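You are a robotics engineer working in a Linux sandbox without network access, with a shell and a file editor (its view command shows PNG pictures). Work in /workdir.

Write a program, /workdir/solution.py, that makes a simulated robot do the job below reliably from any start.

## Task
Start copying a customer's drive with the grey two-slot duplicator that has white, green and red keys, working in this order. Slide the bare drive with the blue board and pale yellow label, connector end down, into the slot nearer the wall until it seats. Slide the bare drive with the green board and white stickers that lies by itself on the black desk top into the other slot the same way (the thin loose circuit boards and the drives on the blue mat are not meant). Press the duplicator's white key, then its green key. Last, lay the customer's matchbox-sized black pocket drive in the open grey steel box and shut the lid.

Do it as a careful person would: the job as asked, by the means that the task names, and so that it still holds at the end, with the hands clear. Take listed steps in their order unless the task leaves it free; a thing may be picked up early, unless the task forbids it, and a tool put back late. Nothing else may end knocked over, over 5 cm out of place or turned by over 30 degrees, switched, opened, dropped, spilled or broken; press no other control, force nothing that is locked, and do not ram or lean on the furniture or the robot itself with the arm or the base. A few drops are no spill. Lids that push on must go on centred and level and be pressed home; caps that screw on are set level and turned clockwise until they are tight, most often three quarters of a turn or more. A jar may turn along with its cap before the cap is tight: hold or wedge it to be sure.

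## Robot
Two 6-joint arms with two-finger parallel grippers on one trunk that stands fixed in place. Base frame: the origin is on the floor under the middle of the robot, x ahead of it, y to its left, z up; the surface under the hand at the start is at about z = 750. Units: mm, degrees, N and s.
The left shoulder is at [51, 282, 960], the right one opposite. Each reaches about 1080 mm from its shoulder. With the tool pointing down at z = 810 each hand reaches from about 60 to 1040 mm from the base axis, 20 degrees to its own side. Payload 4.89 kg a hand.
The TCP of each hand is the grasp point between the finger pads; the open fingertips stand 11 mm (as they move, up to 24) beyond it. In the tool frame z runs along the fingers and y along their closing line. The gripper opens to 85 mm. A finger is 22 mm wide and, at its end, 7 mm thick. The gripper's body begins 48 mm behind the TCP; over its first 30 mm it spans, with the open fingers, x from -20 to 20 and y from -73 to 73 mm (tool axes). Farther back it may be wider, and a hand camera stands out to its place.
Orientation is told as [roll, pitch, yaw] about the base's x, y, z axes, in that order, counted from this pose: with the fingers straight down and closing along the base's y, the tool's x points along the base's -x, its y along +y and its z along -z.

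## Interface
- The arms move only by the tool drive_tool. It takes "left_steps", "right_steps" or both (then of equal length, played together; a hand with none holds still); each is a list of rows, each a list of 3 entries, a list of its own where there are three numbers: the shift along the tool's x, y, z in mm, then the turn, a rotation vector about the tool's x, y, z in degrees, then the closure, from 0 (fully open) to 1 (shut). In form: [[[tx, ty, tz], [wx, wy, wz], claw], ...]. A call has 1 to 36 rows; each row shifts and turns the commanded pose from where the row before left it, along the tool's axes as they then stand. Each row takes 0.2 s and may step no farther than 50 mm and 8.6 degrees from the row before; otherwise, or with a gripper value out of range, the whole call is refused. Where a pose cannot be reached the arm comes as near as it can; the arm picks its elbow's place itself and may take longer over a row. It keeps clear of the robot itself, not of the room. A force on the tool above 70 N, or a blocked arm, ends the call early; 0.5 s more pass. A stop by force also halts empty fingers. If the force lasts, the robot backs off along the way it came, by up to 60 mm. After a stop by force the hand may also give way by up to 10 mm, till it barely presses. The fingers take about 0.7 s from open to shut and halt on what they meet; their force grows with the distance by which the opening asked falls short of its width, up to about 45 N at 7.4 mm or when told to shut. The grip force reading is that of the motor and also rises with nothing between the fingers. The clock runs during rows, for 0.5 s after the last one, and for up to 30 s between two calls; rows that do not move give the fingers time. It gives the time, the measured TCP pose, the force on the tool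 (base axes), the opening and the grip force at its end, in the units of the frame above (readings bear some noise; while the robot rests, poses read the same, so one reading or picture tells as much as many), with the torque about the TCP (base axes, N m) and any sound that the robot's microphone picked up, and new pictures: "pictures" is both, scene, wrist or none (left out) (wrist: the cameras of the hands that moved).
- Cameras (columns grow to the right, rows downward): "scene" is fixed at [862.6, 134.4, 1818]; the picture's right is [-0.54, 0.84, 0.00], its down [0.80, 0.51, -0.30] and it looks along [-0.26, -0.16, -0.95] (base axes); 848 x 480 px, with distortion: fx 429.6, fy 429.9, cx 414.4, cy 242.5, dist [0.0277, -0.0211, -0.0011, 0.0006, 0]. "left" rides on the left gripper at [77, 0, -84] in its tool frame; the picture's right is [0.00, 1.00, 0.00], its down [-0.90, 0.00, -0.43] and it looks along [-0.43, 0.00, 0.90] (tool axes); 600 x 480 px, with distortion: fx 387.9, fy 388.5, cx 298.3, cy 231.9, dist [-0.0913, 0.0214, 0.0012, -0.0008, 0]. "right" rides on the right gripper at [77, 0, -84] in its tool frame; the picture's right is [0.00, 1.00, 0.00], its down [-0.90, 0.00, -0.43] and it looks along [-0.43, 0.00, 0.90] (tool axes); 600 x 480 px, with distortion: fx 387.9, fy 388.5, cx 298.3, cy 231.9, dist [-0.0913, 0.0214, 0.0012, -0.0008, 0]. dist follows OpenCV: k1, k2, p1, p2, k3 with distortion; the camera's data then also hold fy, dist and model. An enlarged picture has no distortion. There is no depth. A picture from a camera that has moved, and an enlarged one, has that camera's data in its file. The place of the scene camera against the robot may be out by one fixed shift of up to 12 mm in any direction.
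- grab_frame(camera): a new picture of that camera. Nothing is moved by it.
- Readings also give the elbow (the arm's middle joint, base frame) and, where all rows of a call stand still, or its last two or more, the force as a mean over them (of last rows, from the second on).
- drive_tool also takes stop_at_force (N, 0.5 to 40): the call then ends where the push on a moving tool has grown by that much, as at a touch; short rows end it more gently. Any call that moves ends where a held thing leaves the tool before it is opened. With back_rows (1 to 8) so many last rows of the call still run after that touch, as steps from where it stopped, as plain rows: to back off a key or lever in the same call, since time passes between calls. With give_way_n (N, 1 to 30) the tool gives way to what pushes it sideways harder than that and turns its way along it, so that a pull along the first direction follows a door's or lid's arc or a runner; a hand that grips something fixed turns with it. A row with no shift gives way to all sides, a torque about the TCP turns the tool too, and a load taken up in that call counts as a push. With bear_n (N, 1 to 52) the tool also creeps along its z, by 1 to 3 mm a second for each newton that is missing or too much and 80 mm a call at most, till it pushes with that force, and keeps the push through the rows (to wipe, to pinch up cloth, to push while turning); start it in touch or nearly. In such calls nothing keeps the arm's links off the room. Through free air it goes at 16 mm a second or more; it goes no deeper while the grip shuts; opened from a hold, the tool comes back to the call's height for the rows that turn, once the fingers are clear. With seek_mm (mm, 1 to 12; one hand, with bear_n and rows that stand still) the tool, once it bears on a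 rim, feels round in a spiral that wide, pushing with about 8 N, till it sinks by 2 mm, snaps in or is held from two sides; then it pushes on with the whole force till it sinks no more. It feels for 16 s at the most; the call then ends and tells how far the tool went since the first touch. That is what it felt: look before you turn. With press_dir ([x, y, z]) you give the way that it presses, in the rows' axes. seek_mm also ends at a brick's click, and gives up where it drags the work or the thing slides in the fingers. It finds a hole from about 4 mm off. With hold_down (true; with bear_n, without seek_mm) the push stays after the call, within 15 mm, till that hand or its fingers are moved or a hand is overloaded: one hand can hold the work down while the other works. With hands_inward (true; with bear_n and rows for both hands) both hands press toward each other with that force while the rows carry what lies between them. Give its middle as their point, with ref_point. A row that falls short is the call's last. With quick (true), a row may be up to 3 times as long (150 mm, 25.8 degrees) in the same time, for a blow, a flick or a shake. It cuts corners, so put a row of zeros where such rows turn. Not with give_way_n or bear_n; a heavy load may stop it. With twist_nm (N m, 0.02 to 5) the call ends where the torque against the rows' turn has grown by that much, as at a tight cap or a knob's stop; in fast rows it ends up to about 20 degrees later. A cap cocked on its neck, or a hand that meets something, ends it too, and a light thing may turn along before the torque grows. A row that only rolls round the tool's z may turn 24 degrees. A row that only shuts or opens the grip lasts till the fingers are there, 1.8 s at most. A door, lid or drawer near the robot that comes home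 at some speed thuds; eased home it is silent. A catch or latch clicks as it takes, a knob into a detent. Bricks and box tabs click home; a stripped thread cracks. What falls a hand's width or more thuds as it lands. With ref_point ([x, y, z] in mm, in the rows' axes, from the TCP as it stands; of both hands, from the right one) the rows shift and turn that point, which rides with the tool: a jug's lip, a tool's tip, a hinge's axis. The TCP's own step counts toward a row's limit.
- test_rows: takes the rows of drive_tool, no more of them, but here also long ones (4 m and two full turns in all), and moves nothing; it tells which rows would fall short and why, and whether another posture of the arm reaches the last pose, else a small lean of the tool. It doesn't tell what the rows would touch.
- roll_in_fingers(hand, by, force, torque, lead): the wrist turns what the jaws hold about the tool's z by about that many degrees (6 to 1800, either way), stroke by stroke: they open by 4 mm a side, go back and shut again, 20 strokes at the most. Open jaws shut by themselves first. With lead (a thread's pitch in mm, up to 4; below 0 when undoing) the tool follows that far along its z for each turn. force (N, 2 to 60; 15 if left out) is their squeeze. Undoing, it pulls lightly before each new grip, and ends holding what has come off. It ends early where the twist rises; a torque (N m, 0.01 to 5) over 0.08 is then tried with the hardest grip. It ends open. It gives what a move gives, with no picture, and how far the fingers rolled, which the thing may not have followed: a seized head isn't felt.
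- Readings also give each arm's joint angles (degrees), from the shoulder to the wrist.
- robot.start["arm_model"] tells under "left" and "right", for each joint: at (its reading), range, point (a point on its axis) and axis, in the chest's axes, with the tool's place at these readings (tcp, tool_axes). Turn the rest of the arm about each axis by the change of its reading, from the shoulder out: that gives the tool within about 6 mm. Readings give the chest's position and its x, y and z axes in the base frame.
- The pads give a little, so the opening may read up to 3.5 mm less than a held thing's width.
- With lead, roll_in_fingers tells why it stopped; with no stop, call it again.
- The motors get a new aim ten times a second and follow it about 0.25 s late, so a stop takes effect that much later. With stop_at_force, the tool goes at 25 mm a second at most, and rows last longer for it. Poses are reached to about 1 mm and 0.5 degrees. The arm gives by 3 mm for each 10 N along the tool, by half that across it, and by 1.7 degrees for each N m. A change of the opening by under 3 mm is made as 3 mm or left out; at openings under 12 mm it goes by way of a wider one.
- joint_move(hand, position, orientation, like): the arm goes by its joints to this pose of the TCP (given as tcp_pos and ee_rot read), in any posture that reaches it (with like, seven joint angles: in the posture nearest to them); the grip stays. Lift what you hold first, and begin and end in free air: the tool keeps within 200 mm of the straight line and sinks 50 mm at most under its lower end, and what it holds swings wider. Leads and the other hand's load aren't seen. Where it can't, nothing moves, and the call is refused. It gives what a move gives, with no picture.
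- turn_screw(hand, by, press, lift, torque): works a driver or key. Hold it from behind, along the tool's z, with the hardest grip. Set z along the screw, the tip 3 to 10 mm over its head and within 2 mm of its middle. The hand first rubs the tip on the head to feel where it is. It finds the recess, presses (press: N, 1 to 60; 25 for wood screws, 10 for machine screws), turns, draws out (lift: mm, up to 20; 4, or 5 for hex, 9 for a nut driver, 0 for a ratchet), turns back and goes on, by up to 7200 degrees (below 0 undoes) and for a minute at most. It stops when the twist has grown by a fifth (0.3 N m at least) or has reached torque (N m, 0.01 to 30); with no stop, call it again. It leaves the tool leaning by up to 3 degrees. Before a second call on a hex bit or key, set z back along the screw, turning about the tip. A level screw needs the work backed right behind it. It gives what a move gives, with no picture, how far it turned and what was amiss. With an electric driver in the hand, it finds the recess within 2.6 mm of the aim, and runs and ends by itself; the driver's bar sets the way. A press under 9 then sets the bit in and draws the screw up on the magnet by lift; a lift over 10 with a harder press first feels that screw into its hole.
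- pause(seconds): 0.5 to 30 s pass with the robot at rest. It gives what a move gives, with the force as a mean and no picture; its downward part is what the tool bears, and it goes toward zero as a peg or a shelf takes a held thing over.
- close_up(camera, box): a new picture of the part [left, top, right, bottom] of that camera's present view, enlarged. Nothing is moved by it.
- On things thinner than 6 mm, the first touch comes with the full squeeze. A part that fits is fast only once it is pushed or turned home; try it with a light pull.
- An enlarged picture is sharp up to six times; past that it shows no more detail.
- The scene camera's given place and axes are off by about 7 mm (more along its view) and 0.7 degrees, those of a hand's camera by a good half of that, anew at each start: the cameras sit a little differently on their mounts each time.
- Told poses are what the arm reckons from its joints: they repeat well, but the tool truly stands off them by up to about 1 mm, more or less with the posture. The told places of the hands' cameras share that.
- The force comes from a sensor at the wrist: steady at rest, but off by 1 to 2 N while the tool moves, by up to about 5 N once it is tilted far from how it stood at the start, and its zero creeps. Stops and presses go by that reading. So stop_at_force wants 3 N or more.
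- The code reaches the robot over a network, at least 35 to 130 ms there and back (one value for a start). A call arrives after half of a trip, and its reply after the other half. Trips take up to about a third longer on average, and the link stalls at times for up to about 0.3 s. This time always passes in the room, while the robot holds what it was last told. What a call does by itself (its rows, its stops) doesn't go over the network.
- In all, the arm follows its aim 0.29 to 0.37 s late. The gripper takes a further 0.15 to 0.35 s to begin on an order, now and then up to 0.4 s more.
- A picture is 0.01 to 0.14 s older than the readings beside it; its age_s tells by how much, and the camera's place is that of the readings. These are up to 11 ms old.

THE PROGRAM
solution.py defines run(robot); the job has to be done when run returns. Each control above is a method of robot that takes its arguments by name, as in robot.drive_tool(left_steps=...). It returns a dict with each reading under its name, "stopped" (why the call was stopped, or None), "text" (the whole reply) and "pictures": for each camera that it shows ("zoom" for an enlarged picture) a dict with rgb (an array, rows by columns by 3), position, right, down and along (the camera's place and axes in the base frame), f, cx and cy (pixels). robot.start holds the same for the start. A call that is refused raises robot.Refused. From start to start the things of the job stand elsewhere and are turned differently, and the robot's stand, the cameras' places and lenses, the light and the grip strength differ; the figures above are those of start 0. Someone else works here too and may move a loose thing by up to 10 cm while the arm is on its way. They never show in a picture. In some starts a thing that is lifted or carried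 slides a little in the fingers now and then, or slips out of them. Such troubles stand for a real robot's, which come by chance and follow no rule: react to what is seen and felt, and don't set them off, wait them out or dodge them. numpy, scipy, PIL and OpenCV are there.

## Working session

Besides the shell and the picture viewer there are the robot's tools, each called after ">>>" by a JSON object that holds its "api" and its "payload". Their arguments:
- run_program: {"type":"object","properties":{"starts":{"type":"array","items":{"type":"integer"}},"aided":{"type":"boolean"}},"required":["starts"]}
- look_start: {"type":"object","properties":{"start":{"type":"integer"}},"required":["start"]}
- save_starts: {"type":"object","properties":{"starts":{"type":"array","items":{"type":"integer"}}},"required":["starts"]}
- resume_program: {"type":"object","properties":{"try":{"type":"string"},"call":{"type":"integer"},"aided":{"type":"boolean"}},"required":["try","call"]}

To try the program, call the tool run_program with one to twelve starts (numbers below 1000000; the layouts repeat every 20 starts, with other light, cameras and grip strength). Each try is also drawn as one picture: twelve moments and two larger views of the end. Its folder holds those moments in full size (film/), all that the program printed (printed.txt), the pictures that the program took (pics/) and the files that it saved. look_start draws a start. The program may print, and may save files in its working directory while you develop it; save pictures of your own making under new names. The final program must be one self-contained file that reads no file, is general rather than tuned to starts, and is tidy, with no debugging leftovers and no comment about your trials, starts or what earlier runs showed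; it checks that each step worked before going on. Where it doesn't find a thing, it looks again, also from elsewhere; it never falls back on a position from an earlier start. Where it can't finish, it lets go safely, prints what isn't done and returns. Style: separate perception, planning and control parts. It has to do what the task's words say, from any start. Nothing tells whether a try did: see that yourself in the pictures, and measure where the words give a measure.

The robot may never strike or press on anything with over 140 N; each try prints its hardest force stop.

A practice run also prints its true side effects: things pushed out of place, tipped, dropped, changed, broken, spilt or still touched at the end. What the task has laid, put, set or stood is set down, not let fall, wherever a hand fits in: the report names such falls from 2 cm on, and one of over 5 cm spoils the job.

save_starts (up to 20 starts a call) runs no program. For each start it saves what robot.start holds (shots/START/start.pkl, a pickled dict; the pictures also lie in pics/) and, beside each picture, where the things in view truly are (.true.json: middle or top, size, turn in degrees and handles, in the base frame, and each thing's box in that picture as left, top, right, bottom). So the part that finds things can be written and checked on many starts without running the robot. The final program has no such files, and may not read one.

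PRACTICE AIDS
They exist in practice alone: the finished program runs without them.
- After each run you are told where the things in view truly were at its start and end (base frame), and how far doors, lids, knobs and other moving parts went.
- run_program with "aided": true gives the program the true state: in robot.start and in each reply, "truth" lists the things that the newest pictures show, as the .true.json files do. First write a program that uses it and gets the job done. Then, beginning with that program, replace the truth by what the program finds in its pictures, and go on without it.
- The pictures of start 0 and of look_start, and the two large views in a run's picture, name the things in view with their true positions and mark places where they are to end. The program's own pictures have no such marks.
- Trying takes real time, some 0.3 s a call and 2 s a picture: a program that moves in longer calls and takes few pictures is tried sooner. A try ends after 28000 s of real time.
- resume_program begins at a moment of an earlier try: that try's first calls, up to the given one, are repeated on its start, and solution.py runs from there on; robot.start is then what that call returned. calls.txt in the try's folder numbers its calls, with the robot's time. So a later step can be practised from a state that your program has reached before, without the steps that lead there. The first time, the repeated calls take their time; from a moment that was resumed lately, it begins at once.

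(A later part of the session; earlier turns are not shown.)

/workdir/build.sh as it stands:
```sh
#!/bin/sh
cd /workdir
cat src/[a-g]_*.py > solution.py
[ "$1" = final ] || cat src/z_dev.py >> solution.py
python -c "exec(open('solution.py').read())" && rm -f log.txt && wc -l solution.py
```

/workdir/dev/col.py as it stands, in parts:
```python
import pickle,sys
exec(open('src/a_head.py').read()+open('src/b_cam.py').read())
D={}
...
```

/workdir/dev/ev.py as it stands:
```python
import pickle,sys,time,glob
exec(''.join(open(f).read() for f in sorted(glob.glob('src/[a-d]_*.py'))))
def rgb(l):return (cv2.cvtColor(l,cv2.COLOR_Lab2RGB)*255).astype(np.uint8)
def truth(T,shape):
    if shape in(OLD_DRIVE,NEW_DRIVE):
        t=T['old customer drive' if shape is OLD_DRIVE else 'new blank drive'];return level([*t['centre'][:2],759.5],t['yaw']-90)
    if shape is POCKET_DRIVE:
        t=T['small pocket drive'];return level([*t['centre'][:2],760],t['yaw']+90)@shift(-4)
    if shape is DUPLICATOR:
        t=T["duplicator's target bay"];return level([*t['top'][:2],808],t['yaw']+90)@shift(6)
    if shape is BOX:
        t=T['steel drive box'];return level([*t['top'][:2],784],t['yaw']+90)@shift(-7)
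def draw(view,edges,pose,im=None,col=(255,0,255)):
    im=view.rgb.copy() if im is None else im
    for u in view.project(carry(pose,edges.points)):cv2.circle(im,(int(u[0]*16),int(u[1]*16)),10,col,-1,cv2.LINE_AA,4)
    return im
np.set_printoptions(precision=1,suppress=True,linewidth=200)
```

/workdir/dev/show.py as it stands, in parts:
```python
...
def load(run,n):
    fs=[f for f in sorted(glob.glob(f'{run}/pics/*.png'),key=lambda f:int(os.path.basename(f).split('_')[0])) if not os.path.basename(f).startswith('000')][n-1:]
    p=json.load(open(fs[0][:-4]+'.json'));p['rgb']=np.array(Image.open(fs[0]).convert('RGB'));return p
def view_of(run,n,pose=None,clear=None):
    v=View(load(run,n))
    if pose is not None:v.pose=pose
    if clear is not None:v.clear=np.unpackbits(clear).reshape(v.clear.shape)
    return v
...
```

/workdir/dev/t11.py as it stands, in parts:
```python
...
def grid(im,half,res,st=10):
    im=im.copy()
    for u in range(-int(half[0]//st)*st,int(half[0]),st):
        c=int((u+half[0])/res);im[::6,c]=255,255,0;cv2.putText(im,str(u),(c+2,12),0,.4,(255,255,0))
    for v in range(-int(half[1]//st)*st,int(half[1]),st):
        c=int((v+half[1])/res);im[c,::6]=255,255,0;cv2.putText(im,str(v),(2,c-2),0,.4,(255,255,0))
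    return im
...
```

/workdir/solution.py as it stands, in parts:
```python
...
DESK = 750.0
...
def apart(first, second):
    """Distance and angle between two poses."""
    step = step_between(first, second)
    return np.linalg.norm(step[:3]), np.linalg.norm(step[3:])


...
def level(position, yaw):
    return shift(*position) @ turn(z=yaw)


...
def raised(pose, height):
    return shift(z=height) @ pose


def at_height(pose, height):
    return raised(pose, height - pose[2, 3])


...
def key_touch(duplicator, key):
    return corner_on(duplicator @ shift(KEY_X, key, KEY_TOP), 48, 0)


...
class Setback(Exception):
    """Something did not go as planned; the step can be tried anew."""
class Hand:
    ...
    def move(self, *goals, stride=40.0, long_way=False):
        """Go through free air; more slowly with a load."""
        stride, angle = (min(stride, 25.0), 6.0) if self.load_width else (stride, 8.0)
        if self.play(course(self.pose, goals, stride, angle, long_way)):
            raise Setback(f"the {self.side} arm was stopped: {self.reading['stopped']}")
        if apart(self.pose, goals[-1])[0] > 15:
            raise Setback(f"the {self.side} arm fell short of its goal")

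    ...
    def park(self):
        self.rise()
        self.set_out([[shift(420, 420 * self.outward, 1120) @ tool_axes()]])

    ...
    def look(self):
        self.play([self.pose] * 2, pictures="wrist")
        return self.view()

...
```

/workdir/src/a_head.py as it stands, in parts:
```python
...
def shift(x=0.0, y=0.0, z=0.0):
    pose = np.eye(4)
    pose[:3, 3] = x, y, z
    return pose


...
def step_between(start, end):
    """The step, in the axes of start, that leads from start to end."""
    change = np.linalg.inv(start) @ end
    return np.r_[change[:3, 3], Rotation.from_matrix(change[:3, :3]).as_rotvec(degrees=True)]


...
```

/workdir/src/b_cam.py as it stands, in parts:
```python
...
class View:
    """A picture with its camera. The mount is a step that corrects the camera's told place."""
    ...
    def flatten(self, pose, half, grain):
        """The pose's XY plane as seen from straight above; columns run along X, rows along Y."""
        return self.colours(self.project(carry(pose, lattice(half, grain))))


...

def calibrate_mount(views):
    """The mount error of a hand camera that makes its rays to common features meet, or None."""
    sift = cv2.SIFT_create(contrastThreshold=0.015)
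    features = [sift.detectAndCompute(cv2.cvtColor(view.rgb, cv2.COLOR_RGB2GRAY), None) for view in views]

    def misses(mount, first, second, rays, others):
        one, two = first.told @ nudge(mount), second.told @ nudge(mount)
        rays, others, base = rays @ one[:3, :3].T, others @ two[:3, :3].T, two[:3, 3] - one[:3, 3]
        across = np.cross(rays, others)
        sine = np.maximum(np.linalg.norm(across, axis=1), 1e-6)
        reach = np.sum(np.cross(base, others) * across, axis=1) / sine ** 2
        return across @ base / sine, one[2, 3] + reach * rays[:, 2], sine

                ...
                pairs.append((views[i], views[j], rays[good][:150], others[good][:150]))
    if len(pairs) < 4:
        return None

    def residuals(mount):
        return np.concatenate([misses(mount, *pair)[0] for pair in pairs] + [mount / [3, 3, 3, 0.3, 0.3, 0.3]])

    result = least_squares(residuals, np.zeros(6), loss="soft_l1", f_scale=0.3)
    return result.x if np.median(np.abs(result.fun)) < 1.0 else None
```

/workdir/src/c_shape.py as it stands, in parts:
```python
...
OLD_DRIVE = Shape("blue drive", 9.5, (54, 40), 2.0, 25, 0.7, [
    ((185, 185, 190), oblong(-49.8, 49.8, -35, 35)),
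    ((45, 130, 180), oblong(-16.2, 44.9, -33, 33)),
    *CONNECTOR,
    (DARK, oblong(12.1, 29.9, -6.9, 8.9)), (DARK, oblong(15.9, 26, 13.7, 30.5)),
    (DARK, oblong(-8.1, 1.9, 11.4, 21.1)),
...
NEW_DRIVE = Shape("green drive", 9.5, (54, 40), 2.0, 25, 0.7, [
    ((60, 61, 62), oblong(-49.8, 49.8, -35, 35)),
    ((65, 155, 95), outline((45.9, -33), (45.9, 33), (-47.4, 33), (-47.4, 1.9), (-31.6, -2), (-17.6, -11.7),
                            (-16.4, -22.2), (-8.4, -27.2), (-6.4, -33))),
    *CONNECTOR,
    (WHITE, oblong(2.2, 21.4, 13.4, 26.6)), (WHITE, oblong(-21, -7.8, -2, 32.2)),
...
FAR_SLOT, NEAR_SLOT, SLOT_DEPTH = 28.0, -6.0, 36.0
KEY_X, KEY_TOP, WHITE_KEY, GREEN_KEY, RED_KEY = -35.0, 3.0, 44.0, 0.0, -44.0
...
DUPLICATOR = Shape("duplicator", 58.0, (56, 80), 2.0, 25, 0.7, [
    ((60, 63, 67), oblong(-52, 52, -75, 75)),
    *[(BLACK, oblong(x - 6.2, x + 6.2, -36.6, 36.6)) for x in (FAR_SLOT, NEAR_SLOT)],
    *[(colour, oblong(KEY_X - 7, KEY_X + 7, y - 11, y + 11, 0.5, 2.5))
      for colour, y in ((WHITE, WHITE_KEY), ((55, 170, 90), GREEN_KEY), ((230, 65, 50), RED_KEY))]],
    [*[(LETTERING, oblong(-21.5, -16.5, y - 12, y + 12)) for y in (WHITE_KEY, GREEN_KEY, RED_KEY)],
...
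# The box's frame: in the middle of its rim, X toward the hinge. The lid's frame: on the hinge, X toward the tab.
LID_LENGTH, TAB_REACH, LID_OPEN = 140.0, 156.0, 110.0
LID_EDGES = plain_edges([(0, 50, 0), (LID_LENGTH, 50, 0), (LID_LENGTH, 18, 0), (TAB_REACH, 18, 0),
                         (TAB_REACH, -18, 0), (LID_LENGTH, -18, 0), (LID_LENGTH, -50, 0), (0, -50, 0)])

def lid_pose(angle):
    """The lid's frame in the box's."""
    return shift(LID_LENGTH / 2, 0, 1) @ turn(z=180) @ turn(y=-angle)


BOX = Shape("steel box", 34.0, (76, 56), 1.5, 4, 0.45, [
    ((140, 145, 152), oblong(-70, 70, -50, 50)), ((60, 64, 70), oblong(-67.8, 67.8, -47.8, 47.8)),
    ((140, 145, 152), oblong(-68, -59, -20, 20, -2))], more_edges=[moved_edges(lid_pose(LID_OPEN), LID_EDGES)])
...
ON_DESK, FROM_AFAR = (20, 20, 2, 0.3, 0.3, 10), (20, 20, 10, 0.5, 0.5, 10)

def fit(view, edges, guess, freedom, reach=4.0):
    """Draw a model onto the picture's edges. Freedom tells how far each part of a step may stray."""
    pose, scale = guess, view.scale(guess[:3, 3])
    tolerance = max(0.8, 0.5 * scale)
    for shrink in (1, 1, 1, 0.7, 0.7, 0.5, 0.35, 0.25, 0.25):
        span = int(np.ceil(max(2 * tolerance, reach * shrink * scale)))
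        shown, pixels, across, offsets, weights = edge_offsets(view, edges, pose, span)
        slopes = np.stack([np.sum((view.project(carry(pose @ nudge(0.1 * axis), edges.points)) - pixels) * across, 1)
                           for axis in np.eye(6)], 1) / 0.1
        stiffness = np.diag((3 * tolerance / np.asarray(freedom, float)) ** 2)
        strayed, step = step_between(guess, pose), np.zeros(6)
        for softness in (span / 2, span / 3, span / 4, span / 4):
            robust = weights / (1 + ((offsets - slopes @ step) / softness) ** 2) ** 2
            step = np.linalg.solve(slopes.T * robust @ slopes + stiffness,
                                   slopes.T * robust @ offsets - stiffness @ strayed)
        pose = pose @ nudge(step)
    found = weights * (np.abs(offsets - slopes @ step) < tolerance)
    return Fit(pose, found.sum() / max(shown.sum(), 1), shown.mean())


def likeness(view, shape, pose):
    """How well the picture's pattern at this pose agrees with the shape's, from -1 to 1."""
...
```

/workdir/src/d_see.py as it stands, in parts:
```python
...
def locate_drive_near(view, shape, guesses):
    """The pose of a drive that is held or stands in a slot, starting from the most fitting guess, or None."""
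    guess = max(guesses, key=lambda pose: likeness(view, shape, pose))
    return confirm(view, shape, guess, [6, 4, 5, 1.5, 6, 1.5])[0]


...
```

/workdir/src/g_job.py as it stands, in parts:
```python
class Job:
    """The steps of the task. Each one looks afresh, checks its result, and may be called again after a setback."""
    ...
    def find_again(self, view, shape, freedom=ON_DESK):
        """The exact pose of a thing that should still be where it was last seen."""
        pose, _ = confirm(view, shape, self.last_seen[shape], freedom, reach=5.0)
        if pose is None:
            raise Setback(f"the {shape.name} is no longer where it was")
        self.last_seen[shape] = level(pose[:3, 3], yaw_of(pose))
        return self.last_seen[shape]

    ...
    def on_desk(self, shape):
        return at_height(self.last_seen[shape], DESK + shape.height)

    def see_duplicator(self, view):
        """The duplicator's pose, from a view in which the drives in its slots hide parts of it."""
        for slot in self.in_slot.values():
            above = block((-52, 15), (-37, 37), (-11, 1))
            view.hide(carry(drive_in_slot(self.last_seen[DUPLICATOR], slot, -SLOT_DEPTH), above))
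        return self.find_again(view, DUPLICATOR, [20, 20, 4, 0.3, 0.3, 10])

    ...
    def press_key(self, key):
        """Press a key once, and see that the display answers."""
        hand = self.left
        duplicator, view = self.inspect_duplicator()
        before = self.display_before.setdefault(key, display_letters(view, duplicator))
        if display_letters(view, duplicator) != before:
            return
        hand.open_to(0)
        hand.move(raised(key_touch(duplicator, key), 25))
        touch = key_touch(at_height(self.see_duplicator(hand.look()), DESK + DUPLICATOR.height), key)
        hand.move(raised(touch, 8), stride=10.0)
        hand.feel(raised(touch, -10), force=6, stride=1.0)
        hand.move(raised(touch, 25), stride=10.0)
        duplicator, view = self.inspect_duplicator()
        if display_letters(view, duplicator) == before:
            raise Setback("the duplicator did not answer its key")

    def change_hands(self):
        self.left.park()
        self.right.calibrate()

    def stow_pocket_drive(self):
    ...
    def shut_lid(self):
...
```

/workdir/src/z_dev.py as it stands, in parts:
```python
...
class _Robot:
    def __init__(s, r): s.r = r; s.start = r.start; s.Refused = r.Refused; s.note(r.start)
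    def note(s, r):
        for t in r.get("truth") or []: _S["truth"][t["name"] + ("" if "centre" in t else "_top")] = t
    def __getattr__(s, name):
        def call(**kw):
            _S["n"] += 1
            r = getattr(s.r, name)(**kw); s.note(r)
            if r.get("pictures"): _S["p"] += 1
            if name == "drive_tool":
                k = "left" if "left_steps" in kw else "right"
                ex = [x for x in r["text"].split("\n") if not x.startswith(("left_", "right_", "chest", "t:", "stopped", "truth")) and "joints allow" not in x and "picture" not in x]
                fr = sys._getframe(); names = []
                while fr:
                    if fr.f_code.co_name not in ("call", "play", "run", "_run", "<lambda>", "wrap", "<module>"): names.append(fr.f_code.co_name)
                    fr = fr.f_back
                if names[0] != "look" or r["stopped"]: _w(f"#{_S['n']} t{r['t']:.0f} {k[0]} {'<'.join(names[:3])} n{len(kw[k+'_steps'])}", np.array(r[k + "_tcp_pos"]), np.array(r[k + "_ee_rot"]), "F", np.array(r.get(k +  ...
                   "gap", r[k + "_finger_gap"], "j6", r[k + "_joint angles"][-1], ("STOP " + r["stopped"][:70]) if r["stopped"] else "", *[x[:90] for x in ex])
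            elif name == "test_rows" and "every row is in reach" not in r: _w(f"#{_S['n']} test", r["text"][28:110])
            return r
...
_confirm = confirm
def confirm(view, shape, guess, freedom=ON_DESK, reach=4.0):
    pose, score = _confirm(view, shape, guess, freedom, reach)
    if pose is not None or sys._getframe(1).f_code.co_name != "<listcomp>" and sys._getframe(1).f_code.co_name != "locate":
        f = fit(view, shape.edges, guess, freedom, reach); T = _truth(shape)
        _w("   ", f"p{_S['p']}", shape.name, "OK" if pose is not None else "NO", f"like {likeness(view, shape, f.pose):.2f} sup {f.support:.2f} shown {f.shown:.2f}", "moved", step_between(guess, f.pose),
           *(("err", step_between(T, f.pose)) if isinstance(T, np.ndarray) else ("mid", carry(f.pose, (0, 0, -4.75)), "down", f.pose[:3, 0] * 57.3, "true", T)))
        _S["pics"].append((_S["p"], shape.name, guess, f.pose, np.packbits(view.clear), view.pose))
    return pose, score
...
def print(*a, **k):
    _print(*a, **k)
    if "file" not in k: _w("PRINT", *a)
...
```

```bash
cd /workdir; grep -n "calibrate_mount" runs/012_start20/log.txt; awk '/calibrate_mount/{f=1} f' runs/012_start20/log.txt | grep -v "move<\|open_to\|test" | head -48 | cut -c1-190
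```

```text
14:     calibrate_mount -> [ 1.7 -1.1 -4.2  0.1  0.3 -0.1]
     calibrate_mount -> [ 1.7 -1.1 -4.2  0.1  0.3 -0.1]
    p10 duplicator OK like 0.84 sup 0.69 shown 1.00 moved [2.2 0.3 0.1 0.  0.1 0.2] err [-0.4 -0.3  0.1  0.   0.1  0.2]
    p11 blue drive OK like 0.91 sup 0.86 shown 1.00 moved [-0.8  1.4 -0.1 -0.   0.  -0.1] err [-0.6 -0.8 -0.1 -0.   0.  -0.1]
    p12 blue drive OK like 0.88 sup 0.94 shown 1.00 moved [ 0.4  0.4  0.8  0.  -0.   0.2] err [-0.2 -0.4  0.8  0.  -0.   0.1]
    p13 blue drive OK like 0.75 sup 0.94 shown 1.00 moved [-0.1 -0.1 -0.4  0.  -0.   0. ] err [-0.3 -0.5  0.4  0.  -0.   0.1]
#49 t92 l feel<touch_down<pick n6 [841.4  49.7 774.4] [  -0.3   34.7 -180. ] F [-0.1  0.6  0. ] gap 81.2 j6 -163.7 
#50 t95 l feel<touch_down<pick n18 [840.8  49.4 766.6] [  -0.1   34.7 -179.9] F [1.1 1.2 1.4] gap 81.6 j6 -163.6 STOP stopped in row 13 (left hand): the force on the tool changed by as muc
#53 t100 l grip<pick<take_drive n5 [839.6  49.4 771. ] [   0.3   35.3 -179.7] F [ 0.3  1.1 -0.3] gap 69.6 j6 -163.5 
    p14 blue drive OK like 0.77 sup 0.73 shown 0.92 moved [-0.5 -0.2 -4.3  0.2 -0.4 -0.1] mid [929.9  49.6 928.4] down [ -0.5  -0.1 -57.3] true ([929.0, 50.0, 927.0], -90.0, 90)
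    p14 duplicator OK like 0.77 sup 0.66 shown 1.00 moved [-0.1 -0.2  0.1  0.   0.1 -0. ] err [-0.5 -0.5  0.2  0.   0.1  0.2]
    p15 blue drive OK like 0.77 sup 0.80 shown 0.92 moved [-0.3 -0.  -3.  -0.  -5.9 -0. ] mid [1013.3   49.9  879.9] down [  0.   -0.  -57.3] true ([1013.0, 50.0, 879.0], -89.0, 90)
    p15 duplicator OK like 0.77 sup 0.76 shown 0.88 moved [ 0.5  0.2  0.2 -0.   0.   0.1] err [ 0.  -0.3  0.4 -0.   0.   0.2]
    p16 blue drive OK like 0.77 sup 0.84 shown 0.92 moved [ 0.3  0.2  0.2  0.  -0.4 -0. ] mid [1048.1   49.8  868.3] down [ -0.1   0.1 -57.3] true ([1048.0, 50.0, 867.0], -90.0, 91)
    p16 duplicator OK like 0.80 sup 0.70 shown 0.70 moved [-0.  -0.1 -0.  -0.   0.1 -0.2] err [-0.  -0.3  0.4 -0.   0.1  0. ]
#67 t123 l feel<slide_in<load_drive n14 [1031.2   49.2  859. ] [  0.  -55.2   0.4] F [ 0.5  1.2 -0.6] gap 69.6 j6 10.0 
#68 t126 l feel<slide_in<load_drive n11 [1031.4   49.1  837.5] [  0.  -55.2   0.4] F [ 0.7  1.5 -0.6] gap 69.6 j6 10.0 
#69 t130 l feel<slide_in<load_drive n25 [1030.9   49.4  832.5] [ -0.3 -55.9   0.7] F [1.4 1.9 0.9] gap 69.6 j6 10.0 STOP stopped in row 15 (left hand): the force on the tool changed by as mu
    p17 duplicator OK like 0.83 sup 0.73 shown 0.75 moved [-0.4 -0.1 -0.2  0.   0.1  0.1] err [-0.4 -0.4  0.1  0.   0.1  0.2]
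    p17 blue drive OK like 0.84 sup 0.70 shown 0.46 moved [-0.1  0.1  0.5  0.1  0.1  0.1] mid [1047.1   49.6  822.3] down [  0.1  -0.1 -57.3] true ([1047.0, 50.0, 822.0], -90.0, 90)
    p18 duplicator OK like 0.83 sup 0.72 shown 0.75 moved [ 0.2 -0.1 -0.   0.   0.1 -0. ] err [-0.3 -0.5  0.1  0.   0.1  0.1]
    p19 green drive OK like 0.95 sup 0.70 shown 1.00 moved [-0.7  0.8  0.5 -0.  -0.   0. ] err [-1.  -0.9  0.5 -0.  -0.   0. ]
    p20 green drive OK like 0.90 sup 0.85 shown 1.00 moved [0.7 0.7 0.2 0.  0.  0. ] err [-0.3 -0.1  0.2  0.   0.   0.1]
    p21 green drive OK like 0.83 sup 0.92 shown 1.00 moved [-0.  -0.3  0.1  0.   0.   0. ] err [-0.3 -0.4  0.3  0.   0.   0.1]
#95 t160 l feel<touch_down<pick n6 [681.5  89.1 774.7] [  -0.4   34.9 -179.9] F [0.7 1.  0.2] gap 81.2 j6 -162.1 
#96 t164 l feel<touch_down<pick n18 [680.7  89.  766.7] [   0.1   34.9 -179.6] F [0.1 0.5 0.5] gap 81.2 j6 -162.0 STOP stopped in row 12 (left hand): the force on the tool changed by as muc
#99 t168 l grip<pick<take_drive n5 [678.8  88.7 770.8] [   0.    35.  -179.6] F [0.6 1.4 0.9] gap 70.0 j6 -161.9 
    p22 green drive OK like 0.74 sup 0.92 shown 0.94 moved [-0.1 -1.1 -0.8  0.2 -0.2  0. ] mid [930.3  50.6 927.9] down [ -0.4   0.1 -57.3] true ([929.0, 51.0, 927.0], -90.0, 90)
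    p22 duplicator OK like 0.77 sup 0.68 shown 0.75 moved [-0.2  0.  -0.1  0.   0.1  0.1] err [-0.5 -0.5  0.   0.   0.1  0.2]
    p23 green drive OK like 0.74 sup 0.96 shown 0.94 moved [ 0.1  0.3  4.  -0.   0.   0. ] mid [1013.1   49.   880.2] down [  0.2  -0.1 -57.3] true ([1012.0, 49.0, 879.0], -90.0, 90)
    p23 duplicator OK like 0.76 sup 0.69 shown 0.73 moved [ 0.4  0.1  0.4 -0.   0.   0. ] err [-0.  -0.4  0.5 -0.   0.   0.2]
    p24 green drive OK like 0.74 sup 0.95 shown 0.94 moved [-0.2 -0.2  4.  -0.   0.  -0. ] mid [1014.3   49.3  868.4] down [  0.2  -0.1 -57.3] true ([1014.0, 49.0, 867.0], -90.0, 90)
    p24 duplicator OK like 0.72 sup 0.68 shown 0.73 moved [-0.2  0.1  0.2 -0.   0.   0. ] err [-0.3 -0.3  0.7 -0.   0.   0.3]
#113 t191 l feel<slide_in<load_drive n15 [996.8  48.8 858.9] [ -0.8 -55.4   1.1] F [ 0.7  1.7 -0.4] gap 69.6 j6 10.8 
#114 t194 l feel<slide_in<load_drive n11 [997.   49.1 837.3] [ -0.7 -55.2   1.3] F [3.9 1.5 0.2] gap 69.6 j6 10.9 
#115 t198 l feel<slide_in<load_drive n25 [997.1  49.2 833.5] [ -0.6 -55.3   1.3] F [1.3 1.5 1.2] gap 70.0 j6 10.9 STOP stopped in row 15 (left hand): the force on the tool changed by as muc
    p25 duplicator OK like 0.81 sup 0.66 shown 0.58 moved [-0.  -0.2 -0.6 -0.   0.  -0.1] err [-0.3 -0.5  0.1 -0.   0.   0.2]
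    p25 green drive OK like 0.84 sup 0.77 shown 0.55 moved [-0.8  0.4  0.3 -0.1 -1.3  0.1] mid [1013.4   49.   822.8] down [ -1.3  -0.1 -57.3] true ([1013.0, 49.0, 822.0], -90.0, 90)
    p26 duplicator OK like 0.81 sup 0.65 shown 0.58 moved [-0.1  0.1  0.1 -0.   0.1  0. ] err [-0.4 -0.4  0.2 -0.   0.1  0.2]
     display_letters -> 7
     display_letters -> 7
    p27 duplicator NO like 0.63 sup 0.64 shown 0.51 moved [-2.4 -0.2  1.6 -0.1  0.1  0.1] err [-2.8 -0.7  1.8 -0.1  0.1  0.3]
PRINT Setback while trying to press the white key: the duplicator is no longer where it was
    p28 duplicator OK like 0.82 sup 0.68 shown 0.58 moved [ 0.   0.1 -0.  -0.   0.1  0. ] err [-0.3 -0.4  0.1 -0.   0.1  0.2]
     display_letters -> 7
     display_letters -> 7
    p29 duplicator NO like 0.62 sup 0.68 shown 0.52 moved [-2.2 -0.7  1.2 -0.1  0.1  0.1] err [-2.5 -1.1  1.3 -0.1  0.1  0.3]
PRINT Setback while trying to press the white key: the duplicator is no longer where it was
    p30 duplicator OK like 0.82 sup 0.64 shown 0.58 moved [-0.  -0.1  0.3  0.   0.  -0. ] err [-0.4 -0.5  0.4  0.   0.   0.2]
```

```bash
cd /workdir; python dev/show.py 012 14 16 17 24 25 27; grep -n "press_key" runs/012_start20/log.txt | head -3 | cut -c1-150;  grep -n "inspect_dup" runs/012_start20/log.txt | tail -8 | cut -c1-100
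```

```text
102:#126 t208 l move<inspect_duplicator<press_key n1 [935.3  49.6 906.9] [ -0.1 -28.2   0.3] F [ 0.9  0.5 -0.2] gap 84.0 j6 15.3 
106:#128 t212 l open_to<press_key<_run_code n3 [935.3  48.7 906.7] [  0.1 -28.2   0.3] F [ 0.8  1.1 -0.4] gap 0.0 j6 15.3 
107:#129 t213 l move<press_key<_run_code n3 [973.4  94.1 860.6] [  0.2 -47.8   0. ] F [0.4 1.  0.4] gap 0.0 j6 9.7 
97:#121 t204 l move<set_out<inspect_duplicator n4 [935.2  48.5 906.6] [  0.  -28.2   0.3] F [ 1.1  1
98:#122 t205 l move<inspect_duplicator<drive_standoff n1 [935.3  49.5 906.9] [ -0.1 -28.2   0.3] F [
101:#125 t207 l move<set_out<inspect_duplicator n1 [935.4  49.5 906.9] [ -0.1 -27.7  -0.1] F [ 1.   
102:#126 t208 l move<inspect_duplicator<press_key n1 [935.3  49.6 906.9] [ -0.1 -28.2   0.3] F [ 0.9
111:#134 t217 l move<set_out<inspect_duplicator n3 [ 935.3   49.6 1000.3] [  0.1 -28.1   0.1] F [1.2
112:#135 t218 l move<inspect_duplicator<press_key n3 [934.9  49.3 906.4] [  0.  -28.2   0.1] F [1.1 
121:#143 t226 l move<set_out<inspect_duplicator n3 [935.3  49.2 999.5] [  0.2 -28.1   0.1] F [ 0.5  
122:#144 t227 l move<inspect_duplicator<press_key n3 [935.1  49.3 906.9] [  0.1 -28.2   0.1] F [0.7 
```

View /workdir/pics/a.png

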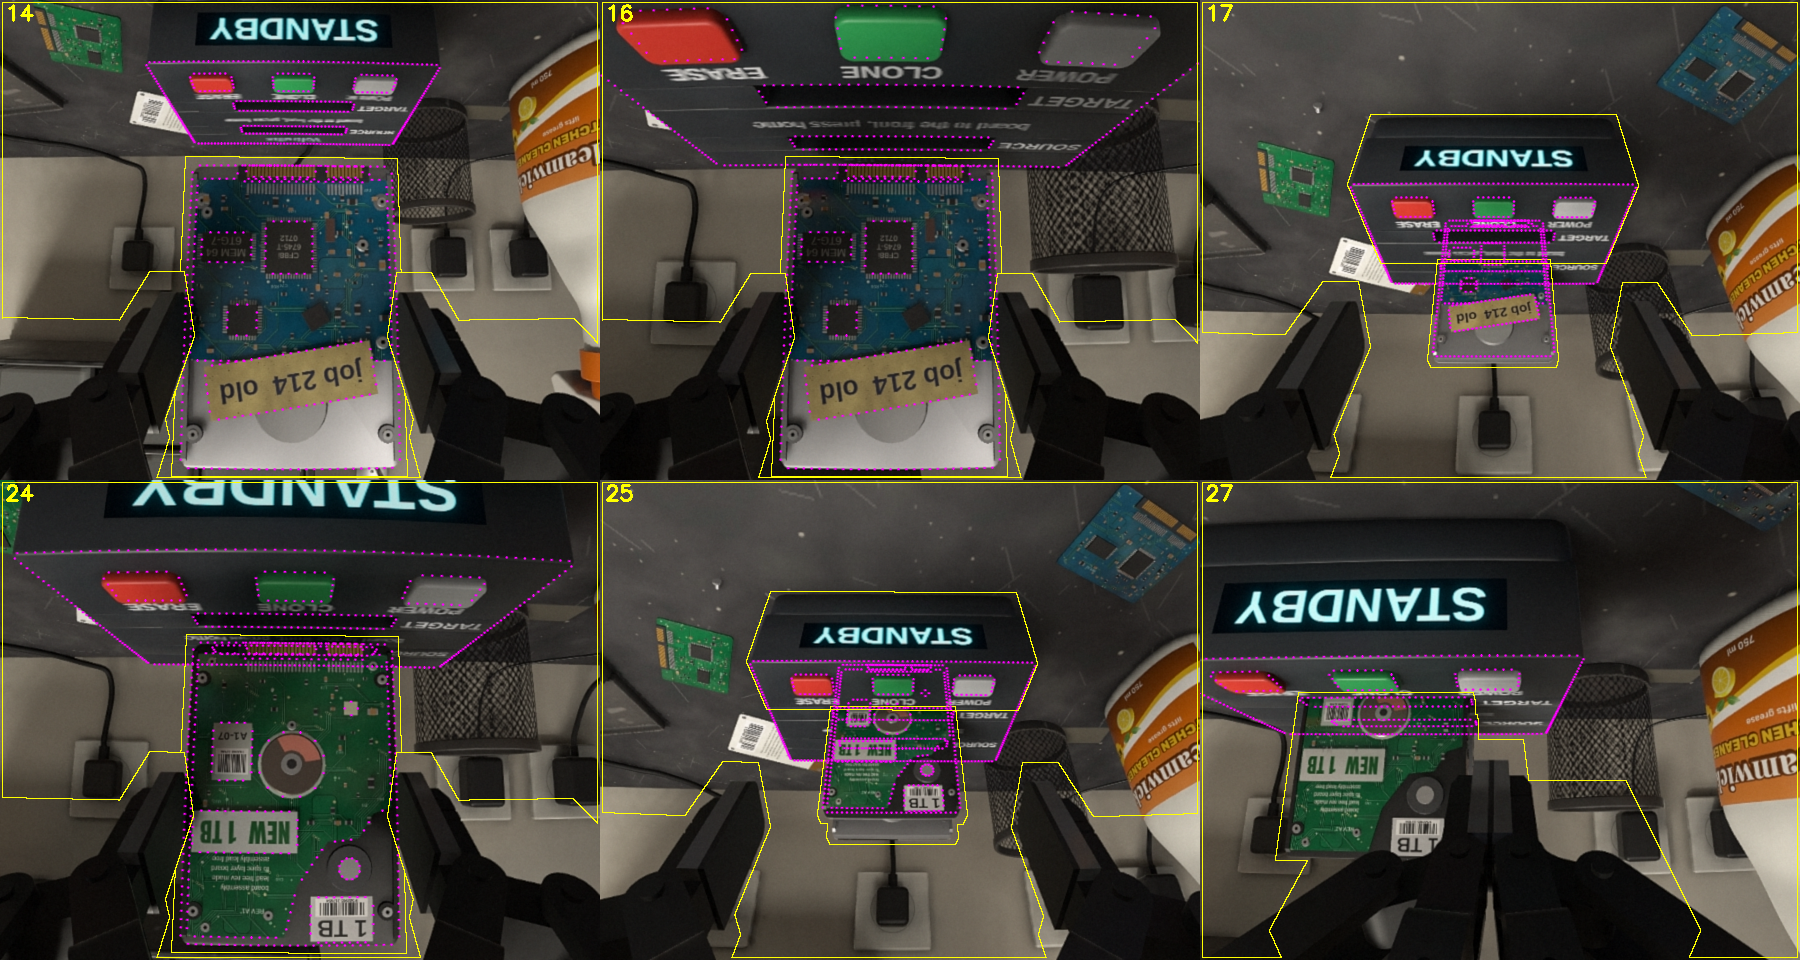

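```bash
cd /workdir; python - <<'E'
s=open('src/d_see.py').read()
s=s.replace('''def confirm(view, shape, guess, freedom=ON_DESK, reach=4.0):
    """The shape's pose close to the guess, with a score; the pose is None if the shape is not there."""
    result = fit(view, shape.edges, guess, freedom, reach)
    alike = likeness(view, shape, result.pose)
    sure = alike > shape.least_likeness and result.support > 0.45 and result.shown > 0.25
''','''def confirm(view, shape, guess, freedom=ON_DESK, expected=False):
    """The shape's pose close to the guess, with a score; the pose is None if the shape is not there.

    Less proof is asked where the shape is expected, since such views are close, slanted and partly hidden.
    """
    rough = fit(view, shape.edges, guess, freedom, reach=5.0)
    result = fit(view, shape.edges, rough.pose, freedom, reach=2.0)
    alike = likeness(view, shape, result.pose)
    sure = alike > shape.least_likeness * (0.7 if expected else 1) and result.support > 0.45 and result.shown > 0.25
''')
s=s.replace('[6, 4, 5, 1.5, 6, 1.5])[0]','(6, 4, 5, 1.5, 6, 1.5), expected=True)[0]')
open('src/d_see.py','w').write(s)
s=open('src/c_shape.py').read()
s=s.replace('(1, 1, 1, 0.7, 0.7, 0.5, 0.35, 0.25, 0.25)','(1, 1, 0.7, 0.5, 0.35, 0.25)').replace('def fit(view, edges, guess, freedom, reach=4.0)','def fit(view, edges, guess, freedom, reach)')
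open('src/c_shape.py','w').write(s)
s=open('src/g_job.py').read()
s=s.replace('freedom, reach=5.0)','freedom, expected=True)')
s=s.replace('''        hand.move(raised(key_touch(duplicator, key), 25))
        touch = key_touch(at_height(self.see_duplicator(hand.look()), DESK + DUPLICATOR.height), key)
''','''        touch = key_touch(self.on_desk(DUPLICATOR), key)
        hand.move(raised(touch, 35))
        if apart(self.see_duplicator(hand.look()), duplicator)[0] > 6:
            raise Setback("the duplicator has moved")
''')
s=s.replace('[20, 20, 4, 0.3, 0.3, 10]','(20, 20, 4, 0.3, 0.3, 10)')
open('src/g_job.py','w').write(s)
s=open('src/z_dev.py').read()
s=s.replace('''def confirm(view, shape, guess, freedom=ON_DESK, reach=4.0):
    pose, score = _confirm(view, shape, guess, freedom, reach)''','''def confirm(view, shape, guess, freedom=ON_DESK, expected=False):
    pose, score = _confirm(view, shape, guess, freedom, expected)''')
s=s.replace('f = fit(view, shape.edges, guess, freedom, reach);','f = fit(view, shape.edges, fit(view, shape.edges, guess, freedom, 5.).pose, freedom, 2.);')
s=s.replace('''"wrap", "<module>")''','''"wrap", "<module>", "_run_code")''')
open('src/z_dev.py','w').write(s)
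E
cat > dev/res1.py <<'E'

def _run(robot):
    job=Job(robot);job.left.mount=np.array([1.7,-1.1,-4.2,.1,.3,-.1]);job.last_seen[DUPLICATOR]=level([1020,50,808],0);job.in_slot={OLD_DRIVE:FAR_SLOT,NEW_DRIVE:NEAR_SLOT}
    job.last_seen[BOX]=level([420,-100,784],-94)
    job.press_key(WHITE_KEY);job.press_key(GREEN_KEY);job.change_hands();job.stow_pocket_drive();job.shut_lid();job.right.park()
E
./build.sh; cat dev/res1.py >> solution.py; sed -i 's/^def _run(robot):/def _run(robot):/' solution.py
```

```text
1129 solution.py
```

>>> {"api": "resume_program", "payload": {"try": "012_start20", "call": 123, "aided": true}}

```text
start 20: the program ran to its end; ended at 284 s after 65 calls; force stops 0; side effects: none; picture: runs/013_start20/film.png
truly, at the start (base frame, mm): old customer drive middle [850.0, 50.0, 755.0], turned 90.0 degrees; duplicator's source bay top [1048.0, 50.0, 772.0], turned -90.0 degrees; new blank drive middle [690.0, 90.0, 755.0], turned 90.0 degrees; duplicator's target bay top [1014.0, 50.0, 772.0], turned -90.0 degrees; duplicator power key middle [985.0, 94.0, 809.0], slid to -0.0 (shut 0.0, open 2.0); duplicator clone key middle [985.0, 50.0, 809.0], slid to -0.0 (shut 0.0, open 2.0); small pocket drive middle [854.0, -140.0, 755.0], turned -90.0 degrees; steel drive box top [420.0, -107.0, 753.0], turned 176.0 degrees; steel box lid middle [414.0, -195.0, 854.0], turned to 110.0 degrees (shut 0.0, open 110.0); black rubber bumper middle [620.0, 180.0, 753.0], turned -60.0 degrees; black rubber bumper middle [632.0, 158.0, 753.0], turned 10.0 degrees; free grey cable end middle [677.0, 245.0, 753.0], turned 172.0 degrees; black adapter plug middle [545.0, 244.0, 754.0], turned -160.0 degrees; marker pen middle [525.0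, 90.0, 759.0], turned -84.0 degrees; second grey cable end middle [712.0, 245.0, 753.0], turned -170.0 degrees; kitchen scale middle [625.0, -355.0, 759.0], turned -97.0 degrees
truly, at the end (base frame, mm): old customer drive middle [1047.0, 50.0, 822.0], turned -90.0 degrees; new blank drive middle [1013.0, 49.0, 822.0], turned -90.0 degrees; duplicator power key middle [985.0, 94.0, 809.0], slid to -0.0 (shut 0.0, open 2.0); duplicator clone key middle [985.0, 50.0, 809.0], slid to -0.0 (shut 0.0, open 2.0); small pocket drive middle [854.0, -140.0, 755.0], turned -90.0 degrees; steel drive box top [420.0, -107.0, 753.0], turned 176.0 degrees; steel box lid middle [414.0, -195.0, 854.0], turned to 110.0 degrees (shut 0.0, open 110.0); kitchen scale tare button middle [533.0, -399.0, 769.0], slid to -0.0 (shut 0.0, open 2.0); mouse menu button middle [625.0, 422.0, 787.0], slid to -0.0 (shut 0.0, open 1.0); mouse main button middle [624.0, 446.0, 787.0], slid to -0.0 (shut 0.0, open 1.0); keyboard right arrow key middle [564.0, 528.0, 771.0], slid to -0.0 (shut 0.0, open 3.0); black wireless mouse middle [599.0, 432.0, 772.0], turned -86.0 degrees; keyboard down arrow key middle [564.0, 547.0, 771.0], slid to -0.0 (shut 0.0, open 3.0); keyboard page down key middle [583.0, 528.0, 772.0], slid to -0.0 (shut 0.0, open 3.0); keyboard up arrow key middle [583.0, 547.0, 772.0], slid to -0.0 (shut 0.0, open 3.0); keyboard left arrow key middle [564.0, 567.0, 771.0], slid to -0.0 (shut 0.0, open 3.0)
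truly, parts that move: duplicator power key slides from 0 (shut) to 2 (open) mm: -0 at the start, -0 to 1.8 on the way, -0 at the end; duplicator clone key slides from 0 (shut) to 2 (open) mm: -0 at the start, -0 to 1.7 on the way, -0 at the end; steel box lid turns from 0 (shut) to 110 (open) degrees: 110 at the start, 110 to 110 on the way, 110 at the end; kitchen scale tare button slides from 0 (shut) to 2 (open) mm: -0 at the start, -0 to -0 on the way, -0 at the end; mouse main button slides from 0 (shut) to 1 (open) mm: -0 at the start, -0 to -0 on the way, -0 at the end; mouse menu button slides from 0 (shut) to 1 (open) mm: -0 at the start, -0 to -0 on the way, -0 at the end; keyboard right arrow key slides from 0 (shut) to 3 (open) mm: -0 at the start, -0 to -0 on the way, -0 at the end; mouse wheel turns from 0 (shut) to 360 (open) degrees: 0 at the start, 0 to 0 on the way, 0 at the end
~~~~~~~~~~~~~~~~~~~^^
  File "solution.py", line 994, in take_pocket_drive
    hand, pocket = self.right, self.find(self.right, POCKET_DRIVE)
                               ~~~~~~~~~^^^^^^^^^^^^^^^^^^^^^^^^^^
  File "solution.py", line 804, in find
    for place in self.leads(hand, shape):
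                 ~~~~~~~~~~^^^^^^^^^^^^^
  File "solution.py", line 798, in leads
    self.overview([shape])
    ~~~~~~~~~~~~~^^^^^^^^^
  File "solution.py", line 779, in overview
    whole = View(self.robot.start["pictures"]["scene"])
                 ~~~~~~~~~~~~~~~~~~~~~~~~~~~~^^^^^^^^^
KeyError: 'scene'
```

```bash
cd /workdir; grep -v "move<\|open_to\|test" runs/013_start20/log.txt | head -28 | cut -c1-190; python - <<'E'
s=open('src/z_dev.py').read()
s=s.replace('''def __init__(s, r): s.r = r; s.start = r.start; s.Refused = r.Refused; s.note(r.start)''','''def __init__(s, r):
        s.r = r; s.start = r.start; s.Refused = r.Refused; s.note(r.start)
        if "scene" not in s.start["pictures"]: s.start = dict(s.start, pictures=s.grab_frame(camera="scene")["pictures"])''')
open('src/z_dev.py','w').write(s)
E
cat > dev/res1.py <<'E'

def _run(robot):
    job=Job(robot);job.right.mount=np.array(MOUNT)
    job.last_seen[BOX]=level([420,-100,784],-94)
    job.stow_pocket_drive();job.shut_lid();job.right.park()
E
tail -3 runs/013_start20/calls.txt; grep -n "calibrate" runs/013_start20/log.txt | tail -2 | cut -c1-80
```

```text
    p1 duplicator OK like 0.82 sup 0.63 shown 0.58 moved [-0.4 -0.5  0.3  0.   0.1  0.1] err [-0.4 -0.5  0.3  0.   0.1  0.1]
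     display_letters -> 7
     display_letters -> 7
    p2 duplicator OK like 0.69 sup 0.62 shown 0.52 moved [-0.8 -0.5  0.8  0.   0.1  0.3] err [-1.2 -1.   1.2  0.   0.1  0.4]
#9 t219 l feel<press_key<_run_module_as_main n19 [973.3  93.4 833.7] [  0.4 -48.2  -0.1] F [1.4 2.  2.3] gap 0.0 j6 9.8 STOP stopped in row 17 (left hand): the force on the tool changed by a
    p3 duplicator OK like 0.82 sup 0.67 shown 0.58 moved [ 1.2  0.6 -1.  -0.   0.1 -0.3] err [-0.  -0.4  0.2 -0.   0.1  0.1]
     display_letters -> 5
    p4 duplicator OK like 0.82 sup 0.68 shown 0.58 moved [-0.1 -0.4  0.1  0.   0.1  0. ] err [-0.1 -0.8  0.3  0.   0.1  0.2]
     display_letters -> 5
     display_letters -> 5
    p5 duplicator OK like 0.67 sup 0.71 shown 0.57 moved [-0.3  0.5  0.2 -0.  -0.   0.1] err [-0.4 -0.4  0.5 -0.  -0.   0.3]
#25 t237 l feel<press_key<_run_module_as_main n19 [973.2  48.9 833.9] [ -0.5 -48.    0.5] F [1.1 1.4 2.4] gap 0.0 j6 12.2 STOP stopped in row 17 (left hand): the force on the tool changed by
    p6 duplicator OK like 0.82 sup 0.68 shown 0.58 moved [ 0.3 -0.2 -0.2  0.   0.1 -0. ] err [-0.1 -0.6  0.3  0.   0.1  0.2]
     display_letters -> 10
     calibrate_mount -> [-0.7 -2.8  2.2  0.1 -0.2  0.2]
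    p13 steel box OK like 0.65 sup 0.85 shown 0.95 moved [-0.5  0.7 -4.9  0.  -0.1  0.1] err [ 1.8  0.9 -4.9  0.  -0.1  0.2]
    p13 steel box OK like 0.54 sup 0.70 shown 0.95 moved [ 2.  -0.8 -5.1  0.   0.   0.1] err [   1.8    1.1   -5.1    0.    -0.1 -179.8]
Traceback (most recent call last):
  File "solution.py", line 1127, in run
    try: _run(_Robot(robot))
         ~~~~^^^^^^^^^^^^^^^
  File "solution.py", line 1134, in _run
    job.press_key(WHITE_KEY);job.press_key(GREEN_KEY);job.change_hands();job.stow_pocket_drive();job.shut_lid();job.right.park()
                                                                         ~~~~~~~~~~~~~~~~~~~~~^^
  File "solution.py", line 974, in stow_pocket_drive
    self.take_pocket_drive()
    ~~~~~~~~~~~~~~~~~~~~~~^^
  File "solution.py", line 994, in take_pocket_drive
186 278.4 s drive_tool
187 281.5 s test_rows
188 284.1 s drive_tool
40:#59 t270 r move<set_out<calibrate n3 [ 669.2    2.6 1000.5] [ -0.2  44.7 164.
41:     calibrate_mount -> [-0.7 -2.8  2.2  0.1 -0.2  0.2]
```

```bash
cd /workdir; cat > dev/t12.py <<'E'
exec(open('dev/ev.py').read())
from t11 import grid
L=pickle.load(open('runs/008_start20/log.pkl','rb'));x=np.load('dev/x20.npy')
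print([t for t in L[30][1]['truth'] if 'box' in t['name'] and 'size' in t])
B=level([420,-107,784],176+90)@shift(-7)
V=[View(L[i][1]['pictures']['left'],x) for i in (30,32,34,36)]
for v in V:
    p,_=confirm(v,BOX,B,FROM_AFAR,True);print(v.pose[:3,3],None if p is None else step_between(B,p))
ims=[grid(rgb(v.flatten(B,(80,60),.4)),(80,60),.4) for v in V]
l=[grid(rgb(v.flatten(B@lid_pose(110)@shift(90),(80,60),.4)),(80,60),.4) for v in V]
cv2.imwrite('pics/a.png',np.vstack([np.hstack(ims),np.hstack(l)])[...,::-1])
E
python dev/t12.py
```

```text
[{'name': 'steel drive box', 'top': [420.0, -107.0, 753.0], 'size': [92.0, 118.0], 'yaw': 176.0}, {'name': 'steel drive box', 'centre': [420.0, -100.0, 767.0], 'size': [100.0, 140.0, 34.0], 'yaw': 176.0, 'tilt': 0, 'foot_top_z': [750.0, 784.0]}]
[ 387.3 -118.6 1125.4] [ 0.6 -1.  -1.5  0.   0.   0.2]
[ 324.5   20.4 1092.9] [ 1.  -1.2  0.2 -0.   0.2  0.5]
[ 421.9  107.7 1033.5] [ 2.5 -1.  -0.2 -0.2 -0.4  0.1]
[ 294.1 -219.7 1124.2] [-0.4 -0.2 -2.  -0.2 -0.2  0.2]
```

View /workdir/pics/a.png

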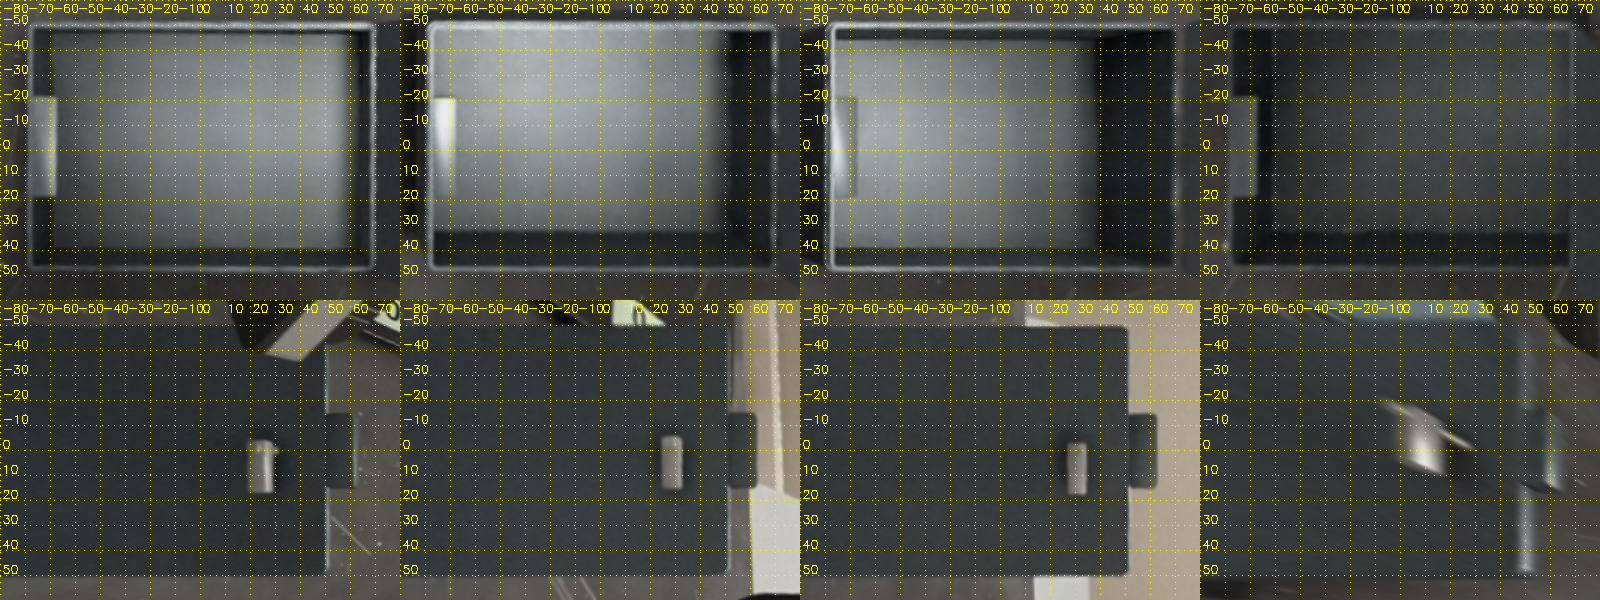

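```bash
cd /workdir; sed -i 's/LID_LENGTH, TAB_REACH, LID_OPEN = 140.0, 156.0, 110.0/LID_LENGTH, TAB_REACH, LID_OPEN = 140.0, 152.0, 110.0/; s/(LID_LENGTH, 18, 0), (TAB_REACH, 18, 0)/(LID_LENGTH, 15, 0), (TAB_REACH, 15, 0)/; s/(TAB_REACH, -18, 0), (LID_LENGTH, -18, 0)/(TAB_REACH, -15, 0), (LID_LENGTH, -15, 0)/' src/c_shape.py
cat > dev/t13.py <<'E'
from show import *
import inspect
src=open('src/b_cam.py').read();src=src[src.index('def calibrate_mount'):].replace("    return result.x if","    H=np.concatenate([misses(result.x,*p)[1] for p in pairs]);print(len(pairs),len(H),np.median(abs(result.fun)).round(2),np.histogram(H,np.arange(742,765,1.))[0])\n    return result.x if")
exec(src)
for run,ns in ((glob.glob('runs/012*')[0],range(4,10)),(glob.glob('runs/013*')[0],range(7,13))):
    print(calibrate_mount([view_of(run,n) for n in ns]))
E
python dev/t13.py; ls runs/013_start20/pics/*.png | xargs -n1 basename | tr '\n' ' '
```

```text
15 1684 0.23 [  2   2   2   4   7  20  45  95 195 202  80  30  13  21  23  78 156 241 177  45  21   9]
[ 1.7 -1.1 -4.2  0.1  0.3 -0.1]
12 598 0.31 [  2   3   6   9  13  71  95 111  47  27  36  17  14   9   6   7   4   9   6  15   2   3]
[-0.8 -3.1  1.7  0.1 -0.2  0.3]
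147_left.png 151_left.png 155_left.png 165_left.png 169_left.png 172_left.png 182_left.png 191_right.png 195_right.png 199_right.png 204_right.png 208_right.png 212_right.png 216_right.png 
```

```bash
cd /workdir; sed -i 's/MOUNT/[-.7,-2.8,2.2,.1,-.2,.2]/' dev/res1.py; ./build.sh; cat dev/res1.py >> solution.py
```

```text
1131 solution.py
```

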